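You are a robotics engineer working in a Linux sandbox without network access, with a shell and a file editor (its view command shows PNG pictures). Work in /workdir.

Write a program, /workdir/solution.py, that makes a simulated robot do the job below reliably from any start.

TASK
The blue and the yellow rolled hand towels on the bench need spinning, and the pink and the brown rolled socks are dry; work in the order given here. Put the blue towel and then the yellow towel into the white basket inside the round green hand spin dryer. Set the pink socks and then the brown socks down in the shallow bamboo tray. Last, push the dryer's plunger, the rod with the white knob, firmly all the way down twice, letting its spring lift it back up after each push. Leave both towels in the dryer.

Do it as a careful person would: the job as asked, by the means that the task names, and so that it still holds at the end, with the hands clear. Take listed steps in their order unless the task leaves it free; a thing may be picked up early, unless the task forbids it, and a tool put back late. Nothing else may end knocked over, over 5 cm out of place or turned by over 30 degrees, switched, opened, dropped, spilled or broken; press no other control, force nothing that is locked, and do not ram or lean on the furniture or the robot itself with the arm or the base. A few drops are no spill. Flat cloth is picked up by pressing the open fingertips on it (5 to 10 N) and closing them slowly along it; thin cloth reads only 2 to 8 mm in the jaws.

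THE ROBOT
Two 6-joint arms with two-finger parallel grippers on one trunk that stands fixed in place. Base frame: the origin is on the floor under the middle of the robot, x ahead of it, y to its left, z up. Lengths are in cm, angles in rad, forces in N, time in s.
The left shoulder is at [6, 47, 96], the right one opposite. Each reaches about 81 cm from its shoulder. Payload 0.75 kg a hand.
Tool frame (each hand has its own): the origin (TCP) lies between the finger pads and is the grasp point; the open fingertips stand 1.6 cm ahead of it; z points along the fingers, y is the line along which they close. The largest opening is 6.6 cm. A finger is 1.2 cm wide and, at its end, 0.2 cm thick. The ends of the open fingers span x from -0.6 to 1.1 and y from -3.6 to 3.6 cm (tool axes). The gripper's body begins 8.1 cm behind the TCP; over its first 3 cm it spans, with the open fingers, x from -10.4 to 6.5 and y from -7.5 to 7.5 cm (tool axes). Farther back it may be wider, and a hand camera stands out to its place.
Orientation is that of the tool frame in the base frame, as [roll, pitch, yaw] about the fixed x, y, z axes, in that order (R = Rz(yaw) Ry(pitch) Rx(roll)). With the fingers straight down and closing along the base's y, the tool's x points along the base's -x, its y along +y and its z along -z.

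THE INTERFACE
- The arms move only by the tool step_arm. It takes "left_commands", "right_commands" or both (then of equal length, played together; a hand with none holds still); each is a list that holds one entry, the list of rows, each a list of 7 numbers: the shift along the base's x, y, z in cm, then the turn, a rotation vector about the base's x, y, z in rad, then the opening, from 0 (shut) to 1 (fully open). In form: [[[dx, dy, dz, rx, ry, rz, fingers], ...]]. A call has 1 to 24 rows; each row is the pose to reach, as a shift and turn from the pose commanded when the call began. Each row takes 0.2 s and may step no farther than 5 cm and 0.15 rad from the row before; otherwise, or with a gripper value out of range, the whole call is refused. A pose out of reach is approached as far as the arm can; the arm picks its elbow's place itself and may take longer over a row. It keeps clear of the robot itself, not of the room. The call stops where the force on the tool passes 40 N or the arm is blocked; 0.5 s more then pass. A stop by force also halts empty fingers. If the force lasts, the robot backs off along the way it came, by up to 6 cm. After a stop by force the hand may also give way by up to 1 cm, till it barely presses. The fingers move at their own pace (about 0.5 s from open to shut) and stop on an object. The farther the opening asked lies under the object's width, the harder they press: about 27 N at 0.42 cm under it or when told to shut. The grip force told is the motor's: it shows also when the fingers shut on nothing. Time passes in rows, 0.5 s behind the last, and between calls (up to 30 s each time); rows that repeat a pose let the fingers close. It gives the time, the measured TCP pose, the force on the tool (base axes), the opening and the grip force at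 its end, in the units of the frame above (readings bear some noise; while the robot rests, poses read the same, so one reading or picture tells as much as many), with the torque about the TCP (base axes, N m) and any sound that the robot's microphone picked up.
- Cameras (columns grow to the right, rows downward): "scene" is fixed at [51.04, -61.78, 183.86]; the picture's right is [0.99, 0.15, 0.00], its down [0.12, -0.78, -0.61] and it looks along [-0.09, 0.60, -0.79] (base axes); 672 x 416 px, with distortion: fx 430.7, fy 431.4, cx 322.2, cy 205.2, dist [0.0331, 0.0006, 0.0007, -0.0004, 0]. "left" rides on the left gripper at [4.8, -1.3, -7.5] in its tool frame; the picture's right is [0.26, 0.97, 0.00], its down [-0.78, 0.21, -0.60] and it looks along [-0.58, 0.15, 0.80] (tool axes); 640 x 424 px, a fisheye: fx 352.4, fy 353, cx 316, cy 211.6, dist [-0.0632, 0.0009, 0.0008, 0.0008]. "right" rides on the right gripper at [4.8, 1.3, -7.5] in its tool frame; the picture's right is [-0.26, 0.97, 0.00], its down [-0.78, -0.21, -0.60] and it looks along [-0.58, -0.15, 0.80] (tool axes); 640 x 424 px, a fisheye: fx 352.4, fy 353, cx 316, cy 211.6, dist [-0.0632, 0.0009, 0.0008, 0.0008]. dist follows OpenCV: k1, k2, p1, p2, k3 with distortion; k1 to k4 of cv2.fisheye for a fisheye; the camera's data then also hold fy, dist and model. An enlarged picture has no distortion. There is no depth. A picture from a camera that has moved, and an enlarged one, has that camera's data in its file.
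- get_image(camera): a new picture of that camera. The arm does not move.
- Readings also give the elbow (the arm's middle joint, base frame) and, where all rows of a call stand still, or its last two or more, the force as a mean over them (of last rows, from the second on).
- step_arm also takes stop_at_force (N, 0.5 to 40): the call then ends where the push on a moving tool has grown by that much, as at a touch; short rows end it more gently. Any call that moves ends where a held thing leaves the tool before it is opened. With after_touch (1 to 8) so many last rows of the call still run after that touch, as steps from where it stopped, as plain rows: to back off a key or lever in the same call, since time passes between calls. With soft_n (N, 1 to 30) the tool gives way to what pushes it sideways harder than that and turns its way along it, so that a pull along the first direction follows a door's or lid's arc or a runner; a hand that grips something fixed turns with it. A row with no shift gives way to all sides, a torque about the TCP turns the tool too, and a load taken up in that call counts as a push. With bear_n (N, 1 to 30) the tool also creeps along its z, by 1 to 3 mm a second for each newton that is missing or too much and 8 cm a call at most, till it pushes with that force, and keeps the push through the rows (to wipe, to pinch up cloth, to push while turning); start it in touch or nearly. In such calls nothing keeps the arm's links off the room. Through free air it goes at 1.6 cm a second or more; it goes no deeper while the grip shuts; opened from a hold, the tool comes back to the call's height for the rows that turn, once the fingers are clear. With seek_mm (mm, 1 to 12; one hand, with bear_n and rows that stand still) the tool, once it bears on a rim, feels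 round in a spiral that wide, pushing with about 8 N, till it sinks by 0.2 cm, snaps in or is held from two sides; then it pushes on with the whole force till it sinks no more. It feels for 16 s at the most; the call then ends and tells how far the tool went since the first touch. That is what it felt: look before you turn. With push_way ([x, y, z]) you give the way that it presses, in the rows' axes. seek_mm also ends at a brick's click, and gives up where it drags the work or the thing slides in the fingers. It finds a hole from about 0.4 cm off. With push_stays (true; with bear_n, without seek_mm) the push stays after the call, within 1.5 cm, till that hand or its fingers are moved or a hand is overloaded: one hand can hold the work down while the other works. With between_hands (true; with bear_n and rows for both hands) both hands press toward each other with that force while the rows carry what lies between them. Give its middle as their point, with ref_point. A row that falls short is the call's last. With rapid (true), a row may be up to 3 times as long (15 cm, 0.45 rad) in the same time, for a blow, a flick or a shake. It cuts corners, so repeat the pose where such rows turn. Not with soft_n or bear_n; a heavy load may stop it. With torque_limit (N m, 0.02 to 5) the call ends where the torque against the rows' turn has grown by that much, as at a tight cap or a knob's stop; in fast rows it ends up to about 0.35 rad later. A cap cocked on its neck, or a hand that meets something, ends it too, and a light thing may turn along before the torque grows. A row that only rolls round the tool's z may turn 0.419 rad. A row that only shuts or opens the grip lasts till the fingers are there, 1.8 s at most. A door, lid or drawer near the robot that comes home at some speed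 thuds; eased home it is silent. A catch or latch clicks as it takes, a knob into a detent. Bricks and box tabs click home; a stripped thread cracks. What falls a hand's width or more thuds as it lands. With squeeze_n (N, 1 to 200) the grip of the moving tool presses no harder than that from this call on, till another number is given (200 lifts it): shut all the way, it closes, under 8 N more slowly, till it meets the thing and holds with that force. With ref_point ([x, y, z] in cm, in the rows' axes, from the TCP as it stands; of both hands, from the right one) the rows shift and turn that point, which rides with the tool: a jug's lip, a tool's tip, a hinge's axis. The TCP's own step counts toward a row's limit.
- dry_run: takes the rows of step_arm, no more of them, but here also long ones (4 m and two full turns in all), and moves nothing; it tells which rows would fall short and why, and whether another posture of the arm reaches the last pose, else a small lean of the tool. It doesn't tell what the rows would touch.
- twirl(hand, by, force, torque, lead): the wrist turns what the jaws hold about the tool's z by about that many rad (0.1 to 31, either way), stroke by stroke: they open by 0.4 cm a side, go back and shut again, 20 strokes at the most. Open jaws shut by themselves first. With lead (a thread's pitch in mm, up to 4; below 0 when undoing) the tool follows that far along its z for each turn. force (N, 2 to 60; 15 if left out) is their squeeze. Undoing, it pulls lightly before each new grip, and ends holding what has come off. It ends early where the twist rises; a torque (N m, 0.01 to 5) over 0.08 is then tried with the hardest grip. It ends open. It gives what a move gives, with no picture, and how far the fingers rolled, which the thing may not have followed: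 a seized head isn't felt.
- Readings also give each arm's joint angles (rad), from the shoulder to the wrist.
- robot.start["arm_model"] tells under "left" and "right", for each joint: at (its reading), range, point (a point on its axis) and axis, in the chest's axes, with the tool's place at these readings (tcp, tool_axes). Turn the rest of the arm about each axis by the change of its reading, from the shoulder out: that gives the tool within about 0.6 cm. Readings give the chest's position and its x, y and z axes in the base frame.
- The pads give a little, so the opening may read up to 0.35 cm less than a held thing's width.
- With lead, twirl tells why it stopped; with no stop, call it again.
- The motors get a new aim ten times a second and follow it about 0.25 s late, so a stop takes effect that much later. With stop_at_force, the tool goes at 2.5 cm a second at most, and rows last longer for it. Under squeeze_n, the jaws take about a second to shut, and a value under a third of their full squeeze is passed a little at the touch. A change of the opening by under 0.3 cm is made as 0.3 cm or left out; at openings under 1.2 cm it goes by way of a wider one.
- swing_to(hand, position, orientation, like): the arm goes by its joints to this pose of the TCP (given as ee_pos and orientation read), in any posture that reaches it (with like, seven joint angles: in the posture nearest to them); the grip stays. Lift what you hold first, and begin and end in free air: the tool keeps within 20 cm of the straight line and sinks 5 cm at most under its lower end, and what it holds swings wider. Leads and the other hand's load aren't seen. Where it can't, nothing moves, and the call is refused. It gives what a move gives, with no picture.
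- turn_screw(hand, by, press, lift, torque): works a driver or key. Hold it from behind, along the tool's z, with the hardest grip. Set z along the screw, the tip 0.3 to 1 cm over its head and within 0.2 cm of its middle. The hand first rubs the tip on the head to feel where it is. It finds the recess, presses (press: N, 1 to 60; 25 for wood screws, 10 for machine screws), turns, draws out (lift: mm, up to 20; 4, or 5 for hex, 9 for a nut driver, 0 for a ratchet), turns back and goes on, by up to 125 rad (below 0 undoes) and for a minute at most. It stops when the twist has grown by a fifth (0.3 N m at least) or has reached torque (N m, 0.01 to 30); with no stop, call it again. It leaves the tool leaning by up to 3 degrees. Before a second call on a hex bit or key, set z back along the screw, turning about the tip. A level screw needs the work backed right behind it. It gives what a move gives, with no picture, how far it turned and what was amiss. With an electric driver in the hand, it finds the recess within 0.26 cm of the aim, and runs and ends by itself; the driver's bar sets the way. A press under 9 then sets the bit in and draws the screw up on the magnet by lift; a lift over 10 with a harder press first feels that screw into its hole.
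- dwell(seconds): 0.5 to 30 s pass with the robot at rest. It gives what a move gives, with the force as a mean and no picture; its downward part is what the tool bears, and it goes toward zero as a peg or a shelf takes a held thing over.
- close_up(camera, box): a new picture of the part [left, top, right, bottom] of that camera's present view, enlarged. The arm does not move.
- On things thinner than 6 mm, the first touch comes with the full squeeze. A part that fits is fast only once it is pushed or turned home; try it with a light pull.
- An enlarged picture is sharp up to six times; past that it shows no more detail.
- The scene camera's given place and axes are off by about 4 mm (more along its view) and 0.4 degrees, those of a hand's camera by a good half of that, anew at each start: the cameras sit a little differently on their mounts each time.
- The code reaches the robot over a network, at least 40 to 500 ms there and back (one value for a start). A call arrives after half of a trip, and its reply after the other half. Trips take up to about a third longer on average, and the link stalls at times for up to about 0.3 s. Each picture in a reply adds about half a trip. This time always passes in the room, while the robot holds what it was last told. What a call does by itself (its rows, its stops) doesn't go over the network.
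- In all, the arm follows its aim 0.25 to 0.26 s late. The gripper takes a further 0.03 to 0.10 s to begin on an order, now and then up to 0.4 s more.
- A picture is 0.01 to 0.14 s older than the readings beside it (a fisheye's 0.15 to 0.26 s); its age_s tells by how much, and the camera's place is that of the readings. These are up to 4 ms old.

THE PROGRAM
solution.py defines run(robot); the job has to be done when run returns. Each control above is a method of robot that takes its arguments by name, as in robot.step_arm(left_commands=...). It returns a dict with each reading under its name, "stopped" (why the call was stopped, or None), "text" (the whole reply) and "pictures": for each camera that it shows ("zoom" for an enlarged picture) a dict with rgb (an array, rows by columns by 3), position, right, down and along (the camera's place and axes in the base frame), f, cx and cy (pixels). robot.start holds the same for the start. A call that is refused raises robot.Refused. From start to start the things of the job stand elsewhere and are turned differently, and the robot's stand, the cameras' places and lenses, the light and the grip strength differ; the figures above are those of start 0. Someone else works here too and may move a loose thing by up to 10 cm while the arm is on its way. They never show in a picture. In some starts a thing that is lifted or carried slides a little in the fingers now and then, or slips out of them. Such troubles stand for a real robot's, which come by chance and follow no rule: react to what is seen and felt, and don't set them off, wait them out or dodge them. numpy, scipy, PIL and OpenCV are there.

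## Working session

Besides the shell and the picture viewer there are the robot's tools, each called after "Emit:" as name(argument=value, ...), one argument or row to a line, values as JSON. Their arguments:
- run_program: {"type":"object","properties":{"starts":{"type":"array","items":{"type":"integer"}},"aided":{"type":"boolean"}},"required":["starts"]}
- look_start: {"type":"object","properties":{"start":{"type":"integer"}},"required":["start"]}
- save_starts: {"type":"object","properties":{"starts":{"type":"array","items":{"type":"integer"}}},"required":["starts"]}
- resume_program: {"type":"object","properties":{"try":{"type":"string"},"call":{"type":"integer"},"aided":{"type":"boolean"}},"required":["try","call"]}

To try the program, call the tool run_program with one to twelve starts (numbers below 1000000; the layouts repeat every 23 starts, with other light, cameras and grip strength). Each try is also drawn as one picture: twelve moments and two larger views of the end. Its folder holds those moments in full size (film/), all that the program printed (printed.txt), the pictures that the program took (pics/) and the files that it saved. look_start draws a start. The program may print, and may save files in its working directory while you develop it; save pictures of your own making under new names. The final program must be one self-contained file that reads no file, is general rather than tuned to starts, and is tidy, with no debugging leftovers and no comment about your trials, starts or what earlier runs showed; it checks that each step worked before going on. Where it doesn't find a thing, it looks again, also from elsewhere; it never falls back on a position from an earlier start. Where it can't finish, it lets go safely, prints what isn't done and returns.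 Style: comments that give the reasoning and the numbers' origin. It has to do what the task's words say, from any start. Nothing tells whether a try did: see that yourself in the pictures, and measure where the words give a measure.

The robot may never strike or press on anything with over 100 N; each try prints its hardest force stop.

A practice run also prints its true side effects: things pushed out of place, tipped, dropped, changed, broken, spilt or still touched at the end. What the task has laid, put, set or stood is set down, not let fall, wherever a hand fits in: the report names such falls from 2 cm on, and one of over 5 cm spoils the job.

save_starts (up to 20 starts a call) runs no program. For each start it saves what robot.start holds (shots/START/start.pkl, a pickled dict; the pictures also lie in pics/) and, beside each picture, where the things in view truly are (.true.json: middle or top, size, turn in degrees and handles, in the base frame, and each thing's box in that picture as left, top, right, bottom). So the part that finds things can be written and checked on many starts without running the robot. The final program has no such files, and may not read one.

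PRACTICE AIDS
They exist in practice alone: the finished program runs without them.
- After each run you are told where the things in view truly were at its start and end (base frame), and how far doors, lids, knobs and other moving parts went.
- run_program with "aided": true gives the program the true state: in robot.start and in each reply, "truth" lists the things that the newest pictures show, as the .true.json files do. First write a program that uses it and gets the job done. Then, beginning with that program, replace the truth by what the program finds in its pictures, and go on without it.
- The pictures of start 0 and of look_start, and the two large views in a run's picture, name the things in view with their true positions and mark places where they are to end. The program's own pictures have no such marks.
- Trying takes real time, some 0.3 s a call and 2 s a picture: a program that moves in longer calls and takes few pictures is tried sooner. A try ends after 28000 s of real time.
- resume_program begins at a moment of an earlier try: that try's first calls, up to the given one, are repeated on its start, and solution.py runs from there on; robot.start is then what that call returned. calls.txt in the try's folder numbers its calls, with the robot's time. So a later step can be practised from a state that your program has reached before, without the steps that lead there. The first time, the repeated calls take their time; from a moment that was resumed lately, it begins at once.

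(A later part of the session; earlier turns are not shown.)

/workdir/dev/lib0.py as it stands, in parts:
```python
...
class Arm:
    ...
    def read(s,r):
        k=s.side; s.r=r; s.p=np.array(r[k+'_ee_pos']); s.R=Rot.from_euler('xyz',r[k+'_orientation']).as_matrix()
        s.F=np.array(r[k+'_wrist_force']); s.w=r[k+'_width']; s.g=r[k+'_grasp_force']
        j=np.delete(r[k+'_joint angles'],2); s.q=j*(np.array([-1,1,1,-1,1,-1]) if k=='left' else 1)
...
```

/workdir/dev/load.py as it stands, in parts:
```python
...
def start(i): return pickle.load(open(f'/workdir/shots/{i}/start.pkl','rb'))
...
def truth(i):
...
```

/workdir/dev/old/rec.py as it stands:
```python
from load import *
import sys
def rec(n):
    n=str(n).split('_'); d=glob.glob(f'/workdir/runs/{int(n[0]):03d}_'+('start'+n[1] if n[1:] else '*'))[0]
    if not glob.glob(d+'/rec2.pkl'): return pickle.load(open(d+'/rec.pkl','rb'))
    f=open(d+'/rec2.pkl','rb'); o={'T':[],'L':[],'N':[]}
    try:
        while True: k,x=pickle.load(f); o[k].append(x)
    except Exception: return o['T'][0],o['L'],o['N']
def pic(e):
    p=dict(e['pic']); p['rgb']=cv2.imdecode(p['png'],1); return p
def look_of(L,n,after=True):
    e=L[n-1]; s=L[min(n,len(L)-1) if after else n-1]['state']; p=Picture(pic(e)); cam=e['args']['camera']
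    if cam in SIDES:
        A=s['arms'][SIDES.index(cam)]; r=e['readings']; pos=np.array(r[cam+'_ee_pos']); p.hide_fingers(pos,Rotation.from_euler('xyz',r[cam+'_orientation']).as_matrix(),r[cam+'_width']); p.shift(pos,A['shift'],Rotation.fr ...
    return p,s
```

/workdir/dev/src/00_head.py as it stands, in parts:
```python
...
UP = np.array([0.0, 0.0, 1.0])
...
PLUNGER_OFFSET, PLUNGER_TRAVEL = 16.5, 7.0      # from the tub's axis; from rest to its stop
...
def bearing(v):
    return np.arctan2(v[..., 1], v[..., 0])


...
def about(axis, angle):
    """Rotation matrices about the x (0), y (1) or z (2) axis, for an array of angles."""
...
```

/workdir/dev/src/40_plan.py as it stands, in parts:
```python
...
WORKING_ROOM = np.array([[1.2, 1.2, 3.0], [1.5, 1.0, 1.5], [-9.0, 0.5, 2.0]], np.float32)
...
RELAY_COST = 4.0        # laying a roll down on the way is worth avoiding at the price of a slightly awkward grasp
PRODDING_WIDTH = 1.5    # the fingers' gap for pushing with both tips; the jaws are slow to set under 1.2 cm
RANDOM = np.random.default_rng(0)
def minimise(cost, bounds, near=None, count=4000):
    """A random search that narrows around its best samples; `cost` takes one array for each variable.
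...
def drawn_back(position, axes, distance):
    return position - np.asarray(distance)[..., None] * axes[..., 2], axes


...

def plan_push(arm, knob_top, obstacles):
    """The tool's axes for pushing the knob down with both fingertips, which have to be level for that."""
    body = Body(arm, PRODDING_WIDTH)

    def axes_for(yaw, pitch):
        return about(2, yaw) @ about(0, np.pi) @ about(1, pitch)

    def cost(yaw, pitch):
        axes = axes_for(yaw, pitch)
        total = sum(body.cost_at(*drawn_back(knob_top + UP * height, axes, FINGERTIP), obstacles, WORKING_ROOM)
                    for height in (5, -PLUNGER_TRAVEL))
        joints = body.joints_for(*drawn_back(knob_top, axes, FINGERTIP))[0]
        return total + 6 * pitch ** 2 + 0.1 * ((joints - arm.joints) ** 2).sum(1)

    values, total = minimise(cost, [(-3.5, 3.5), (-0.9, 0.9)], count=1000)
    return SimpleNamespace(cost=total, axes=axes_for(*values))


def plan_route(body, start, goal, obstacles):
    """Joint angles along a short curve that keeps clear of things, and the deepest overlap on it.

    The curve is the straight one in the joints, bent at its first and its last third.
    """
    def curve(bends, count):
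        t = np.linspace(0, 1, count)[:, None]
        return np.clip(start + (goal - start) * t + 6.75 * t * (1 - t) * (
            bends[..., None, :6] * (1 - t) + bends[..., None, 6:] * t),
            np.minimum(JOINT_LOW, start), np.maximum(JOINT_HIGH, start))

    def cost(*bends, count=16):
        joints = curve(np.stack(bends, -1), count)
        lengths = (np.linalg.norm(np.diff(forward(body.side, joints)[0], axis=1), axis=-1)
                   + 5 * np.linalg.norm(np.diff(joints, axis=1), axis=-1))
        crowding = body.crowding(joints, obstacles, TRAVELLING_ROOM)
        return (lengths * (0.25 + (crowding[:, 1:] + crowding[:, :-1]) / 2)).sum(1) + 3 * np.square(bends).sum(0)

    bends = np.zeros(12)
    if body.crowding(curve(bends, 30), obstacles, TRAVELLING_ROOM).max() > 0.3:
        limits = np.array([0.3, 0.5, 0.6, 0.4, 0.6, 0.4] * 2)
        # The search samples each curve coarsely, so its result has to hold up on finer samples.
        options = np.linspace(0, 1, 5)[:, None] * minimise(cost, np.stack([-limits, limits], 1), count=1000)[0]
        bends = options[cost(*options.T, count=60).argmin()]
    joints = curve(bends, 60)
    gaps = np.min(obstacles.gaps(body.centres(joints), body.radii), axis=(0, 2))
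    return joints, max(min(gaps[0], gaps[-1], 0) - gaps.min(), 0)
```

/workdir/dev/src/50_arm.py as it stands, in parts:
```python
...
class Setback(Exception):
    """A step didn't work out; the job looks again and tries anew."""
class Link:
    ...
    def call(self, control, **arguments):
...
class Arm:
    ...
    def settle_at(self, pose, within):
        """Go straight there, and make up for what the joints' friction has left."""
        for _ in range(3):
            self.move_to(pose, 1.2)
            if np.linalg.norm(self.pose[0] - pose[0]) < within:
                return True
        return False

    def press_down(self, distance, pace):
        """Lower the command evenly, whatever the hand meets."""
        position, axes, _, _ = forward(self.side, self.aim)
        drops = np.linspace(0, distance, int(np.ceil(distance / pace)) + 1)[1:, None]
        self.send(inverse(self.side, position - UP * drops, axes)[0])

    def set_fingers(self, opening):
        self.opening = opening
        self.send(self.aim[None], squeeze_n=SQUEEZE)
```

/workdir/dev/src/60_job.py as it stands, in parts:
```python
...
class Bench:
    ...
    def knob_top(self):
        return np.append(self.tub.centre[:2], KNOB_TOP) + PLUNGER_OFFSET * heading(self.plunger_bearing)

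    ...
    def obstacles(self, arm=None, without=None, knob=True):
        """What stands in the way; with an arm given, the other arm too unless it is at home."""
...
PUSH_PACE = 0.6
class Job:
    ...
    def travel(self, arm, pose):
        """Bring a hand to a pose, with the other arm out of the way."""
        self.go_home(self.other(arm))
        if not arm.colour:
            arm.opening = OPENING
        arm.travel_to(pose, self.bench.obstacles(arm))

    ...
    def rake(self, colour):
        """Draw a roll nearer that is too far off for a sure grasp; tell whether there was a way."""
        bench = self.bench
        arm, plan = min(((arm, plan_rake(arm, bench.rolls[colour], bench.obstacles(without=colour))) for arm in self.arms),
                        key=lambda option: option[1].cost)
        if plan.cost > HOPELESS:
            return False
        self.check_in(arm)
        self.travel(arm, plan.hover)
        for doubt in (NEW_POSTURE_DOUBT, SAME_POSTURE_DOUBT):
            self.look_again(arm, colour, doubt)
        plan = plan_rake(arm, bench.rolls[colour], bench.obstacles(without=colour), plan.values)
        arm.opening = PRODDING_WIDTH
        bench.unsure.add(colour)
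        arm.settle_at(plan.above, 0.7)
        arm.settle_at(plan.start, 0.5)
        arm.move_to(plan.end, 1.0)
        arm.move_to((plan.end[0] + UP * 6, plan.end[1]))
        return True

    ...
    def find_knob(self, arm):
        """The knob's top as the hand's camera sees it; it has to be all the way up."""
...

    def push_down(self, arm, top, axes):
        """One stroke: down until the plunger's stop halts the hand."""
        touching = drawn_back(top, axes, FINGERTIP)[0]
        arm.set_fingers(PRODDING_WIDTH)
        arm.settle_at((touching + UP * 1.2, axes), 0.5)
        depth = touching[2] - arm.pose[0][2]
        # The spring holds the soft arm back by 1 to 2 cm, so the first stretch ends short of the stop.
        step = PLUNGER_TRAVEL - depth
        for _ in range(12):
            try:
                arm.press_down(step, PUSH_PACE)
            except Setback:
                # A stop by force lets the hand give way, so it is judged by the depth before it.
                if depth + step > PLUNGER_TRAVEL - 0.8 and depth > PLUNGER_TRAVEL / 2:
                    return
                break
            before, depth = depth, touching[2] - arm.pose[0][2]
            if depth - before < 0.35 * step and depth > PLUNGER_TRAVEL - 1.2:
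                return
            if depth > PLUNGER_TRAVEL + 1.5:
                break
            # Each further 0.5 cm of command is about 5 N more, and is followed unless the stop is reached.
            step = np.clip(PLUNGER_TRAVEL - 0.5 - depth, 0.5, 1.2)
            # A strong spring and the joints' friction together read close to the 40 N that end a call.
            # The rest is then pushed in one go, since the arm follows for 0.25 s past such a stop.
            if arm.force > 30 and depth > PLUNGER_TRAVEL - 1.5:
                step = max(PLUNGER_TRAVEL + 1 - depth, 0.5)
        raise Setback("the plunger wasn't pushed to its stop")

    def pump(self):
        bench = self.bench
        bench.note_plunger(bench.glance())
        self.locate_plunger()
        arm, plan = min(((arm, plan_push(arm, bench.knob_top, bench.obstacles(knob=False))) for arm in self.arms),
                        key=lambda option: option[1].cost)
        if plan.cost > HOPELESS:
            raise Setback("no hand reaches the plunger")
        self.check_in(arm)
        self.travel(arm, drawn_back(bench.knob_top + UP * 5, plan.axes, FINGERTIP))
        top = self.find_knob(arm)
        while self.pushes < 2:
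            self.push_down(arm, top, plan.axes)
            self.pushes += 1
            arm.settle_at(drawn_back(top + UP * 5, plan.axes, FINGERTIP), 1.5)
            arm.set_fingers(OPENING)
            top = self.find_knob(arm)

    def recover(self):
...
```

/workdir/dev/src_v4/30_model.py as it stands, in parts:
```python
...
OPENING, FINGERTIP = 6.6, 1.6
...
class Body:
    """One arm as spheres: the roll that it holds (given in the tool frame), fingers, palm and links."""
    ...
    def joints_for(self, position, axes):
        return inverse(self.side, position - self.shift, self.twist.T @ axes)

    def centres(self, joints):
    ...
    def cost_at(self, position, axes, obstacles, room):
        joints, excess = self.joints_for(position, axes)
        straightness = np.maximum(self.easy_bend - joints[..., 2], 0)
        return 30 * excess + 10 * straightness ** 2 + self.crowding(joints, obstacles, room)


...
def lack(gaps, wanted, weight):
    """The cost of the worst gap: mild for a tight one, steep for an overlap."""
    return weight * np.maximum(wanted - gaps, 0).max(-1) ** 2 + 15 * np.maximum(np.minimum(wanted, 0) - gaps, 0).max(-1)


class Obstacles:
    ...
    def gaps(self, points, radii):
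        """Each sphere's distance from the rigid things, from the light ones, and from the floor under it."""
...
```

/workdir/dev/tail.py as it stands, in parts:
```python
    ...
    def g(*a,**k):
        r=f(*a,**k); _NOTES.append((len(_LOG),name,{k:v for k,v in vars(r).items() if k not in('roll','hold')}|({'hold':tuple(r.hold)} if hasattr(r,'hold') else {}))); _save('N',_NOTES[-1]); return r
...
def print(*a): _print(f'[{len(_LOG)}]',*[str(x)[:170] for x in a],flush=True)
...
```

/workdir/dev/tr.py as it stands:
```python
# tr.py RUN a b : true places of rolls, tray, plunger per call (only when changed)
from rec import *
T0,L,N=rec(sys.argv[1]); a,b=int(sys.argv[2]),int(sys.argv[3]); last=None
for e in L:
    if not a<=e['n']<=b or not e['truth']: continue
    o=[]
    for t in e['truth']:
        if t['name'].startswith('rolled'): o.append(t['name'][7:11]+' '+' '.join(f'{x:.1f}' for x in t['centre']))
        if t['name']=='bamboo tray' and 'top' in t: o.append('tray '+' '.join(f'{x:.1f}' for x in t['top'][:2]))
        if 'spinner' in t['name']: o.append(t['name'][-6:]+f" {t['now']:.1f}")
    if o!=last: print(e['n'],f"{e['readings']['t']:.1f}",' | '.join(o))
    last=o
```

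```bash
cd /workdir/dev; cat load.py | head -40; sed -n 1,30p t10.py; sed -n 75,125p src/40_plan.py
```

```text
import glob,pickle,json,numpy as np,cv2
src=''.join(open(f).read() for f in sorted(glob.glob('/workdir/dev/src/*.py')))
exec(compile(src,'src','exec'))
np.set_printoptions(precision=2,suppress=True,linewidth=200)
COL=dict(green=(0,255,0),blue=(255,80,0),pink=(255,0,255),yellow=(0,255,255),brown=(0,0,255),white=(255,255,255),black=(0,0,0),wood=(120,150,170))
def maskimg(p):
    o=np.full(p.rgb.shape,70,np.uint8)
    for k in ['wood','white','black','green','blue','pink','yellow','brown']: o[p.masks[k]]=COL[k]
    return o
def mont(ims,cols,w=None):
    if w: ims=[cv2.resize(i,(w,int(w*.64)),interpolation=cv2.INTER_AREA) for i in ims]
    ims=list(ims)
    while len(ims)%cols: ims.append(np.zeros_like(ims[0]))
    return np.vstack([np.hstack(ims[i:i+cols]) for i in range(0,len(ims),cols)])
def start(i): return pickle.load(open(f'/workdir/shots/{i}/start.pkl','rb'))
_T=None
def truth(i):
    T=[]
    for j in (i%23,i%23+23):
        for c in ('scene','left','right'):
            try: t=json.load(open(f'/workdir/shots/{j}/pics/000_{c}.true.json'))['things']
            except: continue
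            if sum(x['name'].startswith('rolled') for x in t)==4 and not T: T=t
    tw=[t for t in T if t['name']=='rolled hand towel']; so=[t for t in T if t['name']=='rolled sock pair']
    o={k:lying_roll(k,t['centre'],np.radians(t['yaw']+90)) for k,t in zip(['blue','yellow','pink','brown'],tw+so)}
    d=[t for t in T if t['name']=='hand spin dryer'][0]; k=np.array([t for t in T if t['name']=='spinner plunger'][0]['centre'])
    o['tub']=standing_tub(np.array(d['centre'])-1.3*heading(np.radians(d['yaw']))); o['knob']=raised_knob(k)
    o['tray']=np.array([t for t in T if t['name']=='bamboo tray'][0]['top'])
    return o
# offline planning of the whole job on true places
from load import *
import sys,time
class R:
    class Refused(Exception): pass
def setq(job,arm,q):
    m=-1 if arm.side=='left' else 1
    job.link.readings[f'{arm.side}_joint angles']=np.insert(q*[m,1,1,m,1,m],2,0)
def mg(arm,body,pose,ob,skipload=True):
    q,b=body.joints_for(*pose); g=ob.gaps(body.centres(q),body.radii); k=body.part>0
    return f'(b{b:.1f} r{min(g[0].min(),9):.1f} l{min(g[1].min(),9):.1f} f{min(g[2][k].min(),9):.1f} e{q[2]:.1f})'
def go(job,arm,pose,q=None):
    q=arm.joints_at(pose) if q is None else q; ob=job.bench.obstacles(arm); t=time.time(); path,ov=plan_route(arm.body(),arm.joints,q,ob); b=arm.body()
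    g=ob.gaps(b.centres(path),b.radii); setq(job,arm,q); L=np.linalg.norm(np.diff(forward(arm.side,path)[0],axis=0),axis=1).sum()
    k=np.unravel_index(g[0].argmin(),g[0].shape); return f'>[{g[0].min():.1f}@{k[0]}s{k[1]},{g[1].min():.1f} OV{ov:.1f} L{L:.0f}]' if ov>0 or g[0].min()<1.2 or L>80 else '>'
for i in map(int,sys.argv[1:]):
    r=R(); r.start=dict(start(i)); job=Job(r); B=job.bench; T=truth(i)
    B.tub=T['tub']; B.tray=np.array([*T['tray'][:2],np.pi/2]); B.plunger_votes[int(round(np.degrees(bearing(T['knob'].centre-T['tub'].centre))))%360]=1
    B.rolls={c:T[c] for c in ROLL_SIZE}; B.unsure=set(); B.note_free_stretch()
    for c in ROLL_SIZE:
      job.relay_cost=RELAY_COST
      for leg in range(3):
        t0=time.time(); o=f'{i} {c[:2]} '
        try:
            arm,g=job.choose_grasp(c); d=np.degrees(g.values)
            o+=f'{time.time()-t0:.0f}s {arm.side[0]} c{g.cost:.0f} k{d[0]:.0f} l{d[1]:.0f} p{d[4]:.0f} o{g.values[2]:.1f} u{g.values[3]:.1f}'+mg(arm,Body(arm,6.6),g.pose,B.obstacles(without=c))
            oth=job.other(arm)
            if not oth.at_home: o+=go(job,oth,None,oth.home)
            o+=go(job,arm,g.hover); arm.colour,arm.hold=c,g.hold; job.link.readings[arm.side+'_width']=1.5
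            s=B.site(c); p=plan_release(arm,c,arm.hold,s,B.obstacles()); kind='put'
        return target - np.asarray(distance)[..., None] * frame[..., 2] - axes @ CAMERA[arm.side], axes

    def cost(azimuth, slant, spin, distance):
        position, axes = pose(azimuth, slant, spin, distance)
        rays = sight(azimuth, slant)[..., 2]
        total = body.cost_at(position, axes, obstacles, LOOKING_ROOM) + 3 * slant ** 2 + ((distance - 34) / 8) ** 2
        total += 0.3 * ((body.joints_for(position, axes)[0] - arm.joints) ** 2).sum(1)
        if tub.distance(target) > 0:
            behind_tub = tub.distance(target - rays[:, None] * np.arange(8, 40, 4)[:, None]).min(1)
            total += 0.2 * np.maximum(7 - behind_tub, 0) ** 2
            spacing = 0.6
        else:
            # The tub's rim hides the near part of the basket's floor unless the view is almost straight down.
            at_rim = target + rays * (TUB_TOP - target[2]) / rays[:, 2:] - tub.centre
            total += 0.25 * beyond(np.hypot(at_rim[:, 0], at_rim[:, 1]), 3) ** 2
            spacing = 0.25
        return total + sum(12 * np.maximum(1 - np.linalg.norm(rays - ray, axis=1) / spacing, 0) for ray in tried)

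    values, total = minimise(cost, [(-3.5, 3.5), (0, 1.1), (-3.5, 3.5), (26, 55)])
    return SimpleNamespace(cost=total, pose=pose(*values), ray=sight(*values[:2])[:, 2])


class Grasping:
    """Ways to grasp a lying roll that runs along the bearing `way`."""

    def __init__(self, arm, radius, obstacles):
        self.body, self.obstacles, self.slack = Body(arm, OPENING), obstacles, OPENING / 2 - radius - 0.25

    def poses(self, centre, way, skew, lean, offset, rise, pitch):
        """The poses with the roll squeezed, with the open fingers round it, and over it.

        A leaning hand keeps its lower finger close to the roll, since the bench leaves that finger no other room.
        """
        position, axes = Hold(0, rise, pitch).tool_pose(centre + np.asarray(offset)[..., None] * heading(way),
                                                        about(2, way + skew), lean)
        aside = self.slack * np.clip((np.abs(lean) - 0.25) / 0.4, 0, 1) * np.sign(axes[..., 2, 1])
        around = position + np.asarray(aside)[..., None] * axes[..., 1], axes
        return (position, axes), around, drawn_back(*around, np.minimum(8 / np.abs(axes[..., 2, 2]), 10))

    def cost(self, centre, way, skew, lean, offset, rise, pitch):
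        """Best is an upright hand, square to the roll and at its middle."""
        _, around, hover = self.poses(centre, way, skew, lean, offset, rise, pitch)
        return (self.body.cost_at(*around, self.obstacles, GRASPING_ROOM) + self.body.cost_at(*hover, self.obstacles, WORKING_ROOM)
                + 4 * lean ** 2 + 1.5 * pitch ** 2 + 20 * skew ** 2 + 3 * (rise - 0.2) ** 2 + 0.15 * offset ** 2)


def plan_grasp(arm, roll, obstacles, way, near=None):
    """A grasp across the lying roll, with the tool's x roughly along the bearing `way`."""
    grasping, reach = Grasping(arm, roll.radius, obstacles), roll.half - 1.5
    way = bearing(roll.axis * np.sign(roll.axis @ heading(way)))
    values, total = minimise(lambda *values: grasping.cost(roll.centre, way, *values),
```

```bash
cd /workdir/dev; cp -r src src_v5; python - <<'EOF'
import re
p='src/40_plan.py'; s=open(p).read()
a=s.index('def plan_push('); b=s.index('def plan_route(')
s=s[:a]+'''def plan_push(arm, knob_top, obstacles):
    """The tool's axes for pushing the knob down with shut fingers, and how far beside its middle they press.

    At the end of the stroke the fingers stand in the 3.5 cm between the rod and the tub's wall. One that
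    came to rest on the rim would feel like the plunger's stop, so they keep more room than elsewhere.
    """
    body, room = Body(arm, 0.0), WORKING_ROOM + np.float32([[0, 1.3, 0], [0, 0, 0], [0, 0, 0]])

    def pose(yaw, pitch, x, y, height):
        return drawn_back(knob_top + np.stack([x, y, 0 * x + height], -1),
                          about(2, yaw) @ about(0, np.pi) @ about(1, pitch), FINGERTIP)

    def cost(yaw, pitch, x, y):
        total = sum(body.cost_at(*pose(yaw, pitch, x, y, height), obstacles, room) for height in (5, -PLUNGER_TRAVEL))
        joints = body.joints_for(*pose(yaw, pitch, x, y, 0))[0]
        return total + 6 * pitch ** 2 + (x ** 2 + y ** 2) ** 2 + 0.1 * ((joints - arm.joints) ** 2).sum(1)

    values, total = minimise(cost, [(-3.5, 3.5), (-0.9, 0.9), (-1.1, 1.1), (-1.1, 1.1)], count=2000)
    return SimpleNamespace(cost=total, axes=pose(*values, 0)[1], aside=np.append(values[2:], 0))


'''+s[b:]
s=s.replace("PRODDING_WIDTH = 1.5    # the fingers' gap for pushing with both tips; the jaws are slow to set under 1.2 cm","RAKING_WIDTH = 1.5      # the fingers' gap for drawing a roll along with both tips")
s=s.replace('PRODDING_WIDTH','RAKING_WIDTH')
open(p,'w').write(s)

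p='src/60_job.py'; s=open(p).read()
a=s.index('    def push_down('); b=s.index('    def pump(')
s=s[:a]+'''    def push_down(self, arm, spot, axes):
        """One stroke from this spot of the knob's top: down until the plunger's stop halts the hand."""
        touching = drawn_back(spot, axes, FINGERTIP)[0]
        arm.set_fingers(0.0)
        arm.settle_at((touching + UP * 1.2, axes), 0.5)
        depths = [touching[2] - arm.pose[0][2]]
        # The spring holds the soft arm back by 1 to 3 cm, so the first stretch ends well short of the stop.
        step, pace, allowed = PLUNGER_TRAVEL - 1 - depths[0], PUSH_PACE, 36.0
        while len(depths) < 25 and depths[-1] < PLUNGER_TRAVEL + 1.5:
            near_stop = depths[-1] > PLUNGER_TRAVEL - 0.8
            try:
                arm.press_down(step, pace)
            except Setback:
                # A stop by force lets the hand give way, so it is judged by the depth before it.
                if near_stop:
                    return
                allowed -= 4
            depths.append(touching[2] - arm.pose[0][2])
            # Two steps are about 10 N more, which only the stop withstands.
            if near_stop and len(depths) > 2 and depths[-1] - depths[-3] < 0.3:
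                return
            step = np.clip(PLUNGER_TRAVEL - 0.6 - depths[-1], 0.5, 1.2)
            # Driving the basket adds about 2 N for each 0.1 cm a row. With a strong spring and the joints'
            # friction, the full pace would pass the 40 N that end a call.
            pace = np.clip((allowed - arm.force) / 20, 0.08, PUSH_PACE)
        raise Setback("the plunger wasn't pushed to its stop")

'''+s[b:]
s=s.replace('''        self.travel(arm, drawn_back(bench.knob_top + UP * 5, plan.axes, FINGERTIP))
        top = self.find_knob(arm)
        while self.pushes < 2:
            self.push_down(arm, top, plan.axes)
            self.pushes += 1
            arm.settle_at(drawn_back(top + UP * 5, plan.axes, FINGERTIP), 1.5)
            arm.set_fingers(OPENING)
            top = self.find_knob(arm)
''','''        self.travel(arm, drawn_back(bench.knob_top + plan.aside + UP * 5, plan.axes, FINGERTIP))
        spot = self.find_knob(arm) + plan.aside
        while self.pushes < 2:
            self.push_down(arm, spot, plan.axes)
            self.pushes += 1
            arm.settle_at(drawn_back(spot + UP * 5, plan.axes, FINGERTIP), 1.5)
            arm.set_fingers(OPENING)
            spot = self.find_knob(arm) + plan.aside
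''')
s=s.replace('PRODDING_WIDTH','RAKING_WIDTH')
open(p,'w').write(s)
EOF
cat > t38.py <<'EOF'
from load import *
class R:
    class Refused(Exception): pass
for i in range(23):
    r=R(); r.start=dict(start(i)); job=Job(r); B=job.bench; T=truth(i)
    B.tub=T['tub']; B.tray=np.array([*T['tray'][:2],np.pi/2]); B.plunger_votes[int(round(np.degrees(bearing(T['knob'].centre-T['tub'].centre))))%360]=1
    ob=B.obstacles(knob=False)
    arm,p=min(((a,plan_push(a,B.knob_top,ob)) for a in job.arms),key=lambda o:o[1].cost)
    b=Body(arm,0); q,ex=b.joints_for(*drawn_back(B.knob_top+p.aside-UP*7,p.axes,FINGERTIP)); g=ob.gaps(b.centres(q),b.radii)[0]
    q2,_=b.joints_for(*drawn_back(B.knob_top+p.aside,p.axes,FINGERTIP))
    print(i,arm.side[0],f"c{p.cost:.1f} knob {B.knob_top[:2]} z {p.axes[:,2]} aside {p.aside[:2]} fingers {g[:14].min():.1f} palm {g[14:25].min():.1f} elbow {q2[2]:.2f}->{q[2]:.2f}")
EOF
python t38.py
```

```text
0 r c0.9 knob [ 55.5 -31.5] z [ 0.3   0.16 -0.94] aside [-0.32 -0.22] fingers 2.4 palm 2.9 elbow 1.10->1.35
1 r c0.3 knob [ 50.5 -36.5] z [ 0.12  0.12 -0.99] aside [-0.06 -0.44] fingers 2.3 palm 3.5 elbow 1.16->1.41
2 r c0.2 knob [ 40.5 -36.5] z [-0. -0. -1.] aside [ 0.   -0.54] fingers 2.2 palm 3.3 elbow 1.46->1.69
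3 r c0.3 knob [ 48.56 -36.56] z [ 0.06  0.   -1.  ] aside [-0.02 -0.55] fingers 2.2 palm 3.3 elbow 1.16->1.41
4 r c0.2 knob [ 40.5 -36.5] z [ 0.01 -0.   -1.  ] aside [ 0.01 -0.54] fingers 2.2 palm 3.3 elbow 1.47->1.70
5 r c0.2 knob [ 45.5 -51.5] z [ 0. -0. -1.] aside [-0.02 -0.55] fingers 2.2 palm 3.3 elbow 1.29->1.53
6 r c0.2 knob [ 40.5 -36.5] z [ 0.01 -0.   -1.  ] aside [ 0.02 -0.55] fingers 2.2 palm 3.3 elbow 1.47->1.70
7 r c0.2 knob [ 45.5 -41.5] z [ 0. -0. -1.] aside [ 0.01 -0.55] fingers 2.2 palm 3.3 elbow 1.29->1.54
8 r c0.2 knob [ 40.5 -36.5] z [-0. -0. -1.] aside [-0.   -0.55] fingers 2.2 palm 3.3 elbow 1.46->1.69
9 r c0.2 knob [ 40.5 -46.5] z [-0.  0. -1.] aside [-0.01 -0.55] fingers 2.2 palm 3.3 elbow 1.52->1.75
10 r c4.1 knob [ 53.21 -14.01] z [ 0.51  0.09 -0.85] aside [-0.3   0.28] fingers 1.4 palm 1.9 elbow 0.95->1.22
11 r c0.4 knob [ 45.5 -21.5] z [ 0.12  0.14 -0.98] aside [-0.12 -0.39] fingers 2.4 palm 3.7 elbow 1.14->1.40
12 r c0.2 knob [ 40.5 -36.5] z [ 0. -0. -1.] aside [ 0.01 -0.56] fingers 2.2 palm 3.3 elbow 1.47->1.70
13 r c0.2 knob [ 40.5 -26.5] z [ 0.02  0.1  -1.  ] aside [-0.03 -0.4 ] fingers 2.4 palm 5.0 elbow 1.35->1.59
14 r c0.2 knob [ 45.5 -51.5] z [ 0.01 -0.   -1.  ] aside [-0.02 -0.55] fingers 2.2 palm 3.3 elbow 1.30->1.54
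15 r c0.2 knob [ 40.5 -51.5] z [ 0. -0. -1.] aside [-0.01 -0.54] fingers 2.2 palm 3.3 elbow 1.51->1.74
16 r c0.9 knob [ 55.5 -31.5] z [ 0.3   0.16 -0.94] aside [-0.3  -0.23] fingers 2.4 palm 2.9 elbow 1.09->1.35
17 r c0.8 knob [ 54.15 -29.84] z [ 0.27  0.16 -0.95] aside [-0.23 -0.33] fingers 2.4 palm 2.9 elbow 1.11->1.36
18 r c0.3 knob [ 45.5 -31.5] z [ 0.04  0.11 -0.99] aside [-0.03 -0.41] fingers 2.4 palm 4.7 elbow 1.25->1.49
19 r c0.3 knob [ 45.5 -31.5] z [ 0.03  0.11 -0.99] aside [-0.03 -0.41] fingers 2.4 palm 4.7 elbow 1.25->1.49
20 r c0.3 knob [ 43.13 -25.8 ] z [ 0.04  0.   -1.  ] aside [-0.03  0.55] fingers 2.2 palm 3.3 elbow 1.17->1.42
21 l c0.4 knob [32.97  8.58] z [ 0.1  -0.15 -0.98] aside [-0.05  0.4 ] fingers 2.4 palm 3.9 elbow 1.15->1.40
22 r c0.3 knob [ 50.5 -36.5] z [ 0.12  0.12 -0.99] aside [-0.05 -0.44] fingers 2.3 palm 3.5 elbow 1.16->1.41
```

```bash
cd /workdir/dev; python - <<'EOF'
p='src/40_plan.py'; s=open(p).read()
s=s.replace('''    body, room = Body(arm, 0.0), WORKING_ROOM + np.float32([[0, 1.3, 0], [0, 0, 0], [0, 0, 0]])
''','''    body = Body(arm, 0.0)
''')
s=s.replace('''        total = sum(body.cost_at(*pose(yaw, pitch, x, y, height), obstacles, room) for height in (5, -PLUNGER_TRAVEL))
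        joints = body.joints_for(*pose(yaw, pitch, x, y, 0))[0]
        return total + 6 * pitch ** 2 + (x ** 2 + y ** 2) ** 2 + 0.1 * ((joints - arm.joints) ** 2).sum(1)
''','''        over, down = (pose(yaw, pitch, x, y, height) for height in (5, -PLUNGER_TRAVEL))
        joints = body.joints_for(*down)[0]
        rigid = obstacles.gaps(body.centres(joints), body.radii)[0]
        return (sum(body.cost_at(*end, obstacles, WORKING_ROOM) for end in (over, down))
                + lack(rigid[:, body.part == 1], 2.5, 2) + 6 * pitch ** 2 + (x ** 2 + y ** 2) ** 2
                + 0.1 * ((joints - arm.joints) ** 2).sum(1))
''')
open(p,'w').write(s)
EOF
python t38.py | sed -n '1,4p;11,12p;21,22p'
```

```text
0 r c1.0 knob [ 55.5 -31.5] z [ 0.3   0.17 -0.94] aside [-0.27 -0.27] fingers 2.5 palm 3.0 elbow 1.09->1.35
1 r c0.4 knob [ 50.5 -36.5] z [ 0.11  0.13 -0.99] aside [-0.07 -0.46] fingers 2.4 palm 3.7 elbow 1.15->1.41
2 r c0.3 knob [ 40.5 -36.5] z [ 0.02  0.1  -0.99] aside [-0.03 -0.42] fingers 2.4 palm 5.0 elbow 1.51->1.73
3 r c0.3 knob [ 48.56 -36.56] z [ 0.05  0.12 -0.99] aside [ 0.   -0.45] fingers 2.4 palm 4.4 elbow 1.17->1.42
10 r c5.1 knob [ 53.21 -14.01] z [ 0.54  0.04 -0.84] aside [-0.24  0.53] fingers 2.0 palm 1.9 elbow 0.93->1.19
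11 r c0.4 knob [ 45.5 -21.5] z [ 0.12  0.15 -0.98] aside [-0.11 -0.4 ] fingers 2.4 palm 3.8 elbow 1.14->1.40
20 r c0.4 knob [ 43.13 -25.8 ] z [ 0.05  0.   -1.  ] aside [-0.04  0.62] fingers 2.2 palm 3.3 elbow 1.17->1.42
21 l c0.4 knob [32.97  8.58] z [ 0.09 -0.15 -0.98] aside [-0.05  0.41] fingers 2.4 palm 4.0 elbow 1.15->1.40
```

```bash
cd /workdir/dev; for r in 17_76 17_79 17_83 17_84 17_82 17_87; do echo == $r; cat ../runs/0${r/_/_start}/printed.txt | head -3; done; for r in 17_76 17_79 17_83 17_84; do echo == $r; python tr.py $r 1 14 | cut -c1-100; done
```

```text
== 17_76
[9] deliver blue: the blue roll lies otherwise than planned
[144] Done.
== 17_79
[9] deliver blue: the blue roll lies otherwise than planned
[147] Done.
== 17_83
[9] deliver blue: the blue roll lies otherwise than planned
[116] Done.
== 17_84
[9] deliver blue: the blue roll is no longer there
[122] Done.
== 17_82
[84] deliver pink: the pink roll is no longer there
[153] Done.
== 17_87
[70] deliver pink: the pink roll is no longer there
[141] Done.
== 17_76
1 0.0 hand 42.2 -0.1 87.1 | hand 57.1 4.4 87.1 | sock 38.0 19.8 87.7 | tray 57.0 20.0 | sock 37.5 30
7 15.2 hand 42.2 -0.3 87.1 | hand 57.1 4.4 87.1 | sock 38.0 19.8 87.7 | tray 57.0 20.0 | sock 37.5 3
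8 17.5 hand 41.4 -7.1 87.1 | hand 57.1 4.4 87.1 | sock 38.0 19.8 87.7 | tray 57.0 20.0 | sock 37.5 3
== 17_79
1 0.0 hand 49.5 2.5 87.1 | hand 61.6 1.5 87.1 | sock 53.3 18.4 87.7 | tray 67.0 20.0 | sock 51.4 34.
8 20.8 hand 50.7 8.3 87.1 | hand 61.6 1.5 87.1 | sock 53.4 18.9 87.7 | tray 67.0 20.0 | sock 51.4 34
== 17_83
1 0.0 hand 37.7 -11.0 87.1 | hand 54.5 -7.7 87.1 | sock 37.5 4.7 87.7 | tray 57.0 10.0 | sock 42.7 1
8 16.6 hand 41.2 -16.7 87.1 | hand 54.5 -7.7 87.1 | sock 37.5 4.7 87.7 | tray 57.0 10.0 | sock 42.7 
== 17_84
1 0.0 hand 43.2 -9.5 87.1 | hand 58.0 -7.1 87.1 | sock 37.0 11.2 87.7 | tray 52.0 10.0 | sock 43.0 2
6 16.2 hand 41.1 -9.1 87.1 | hand 58.0 -7.1 87.1 | sock 37.0 11.2 87.7 | tray 52.0 10.0 | sock 43.0 
7 16.2 hand 38.3 -8.6 87.1 | hand 58.0 -7.1 87.1 | sock 37.0 11.2 87.7 | tray 52.0 10.0 | sock 43.0 
8 18.2 hand 36.0 -8.1 87.1 | hand 58.0 -7.1 87.1 | sock 37.0 11.2 87.7 | tray 52.0 10.0 | sock 43.0 
```

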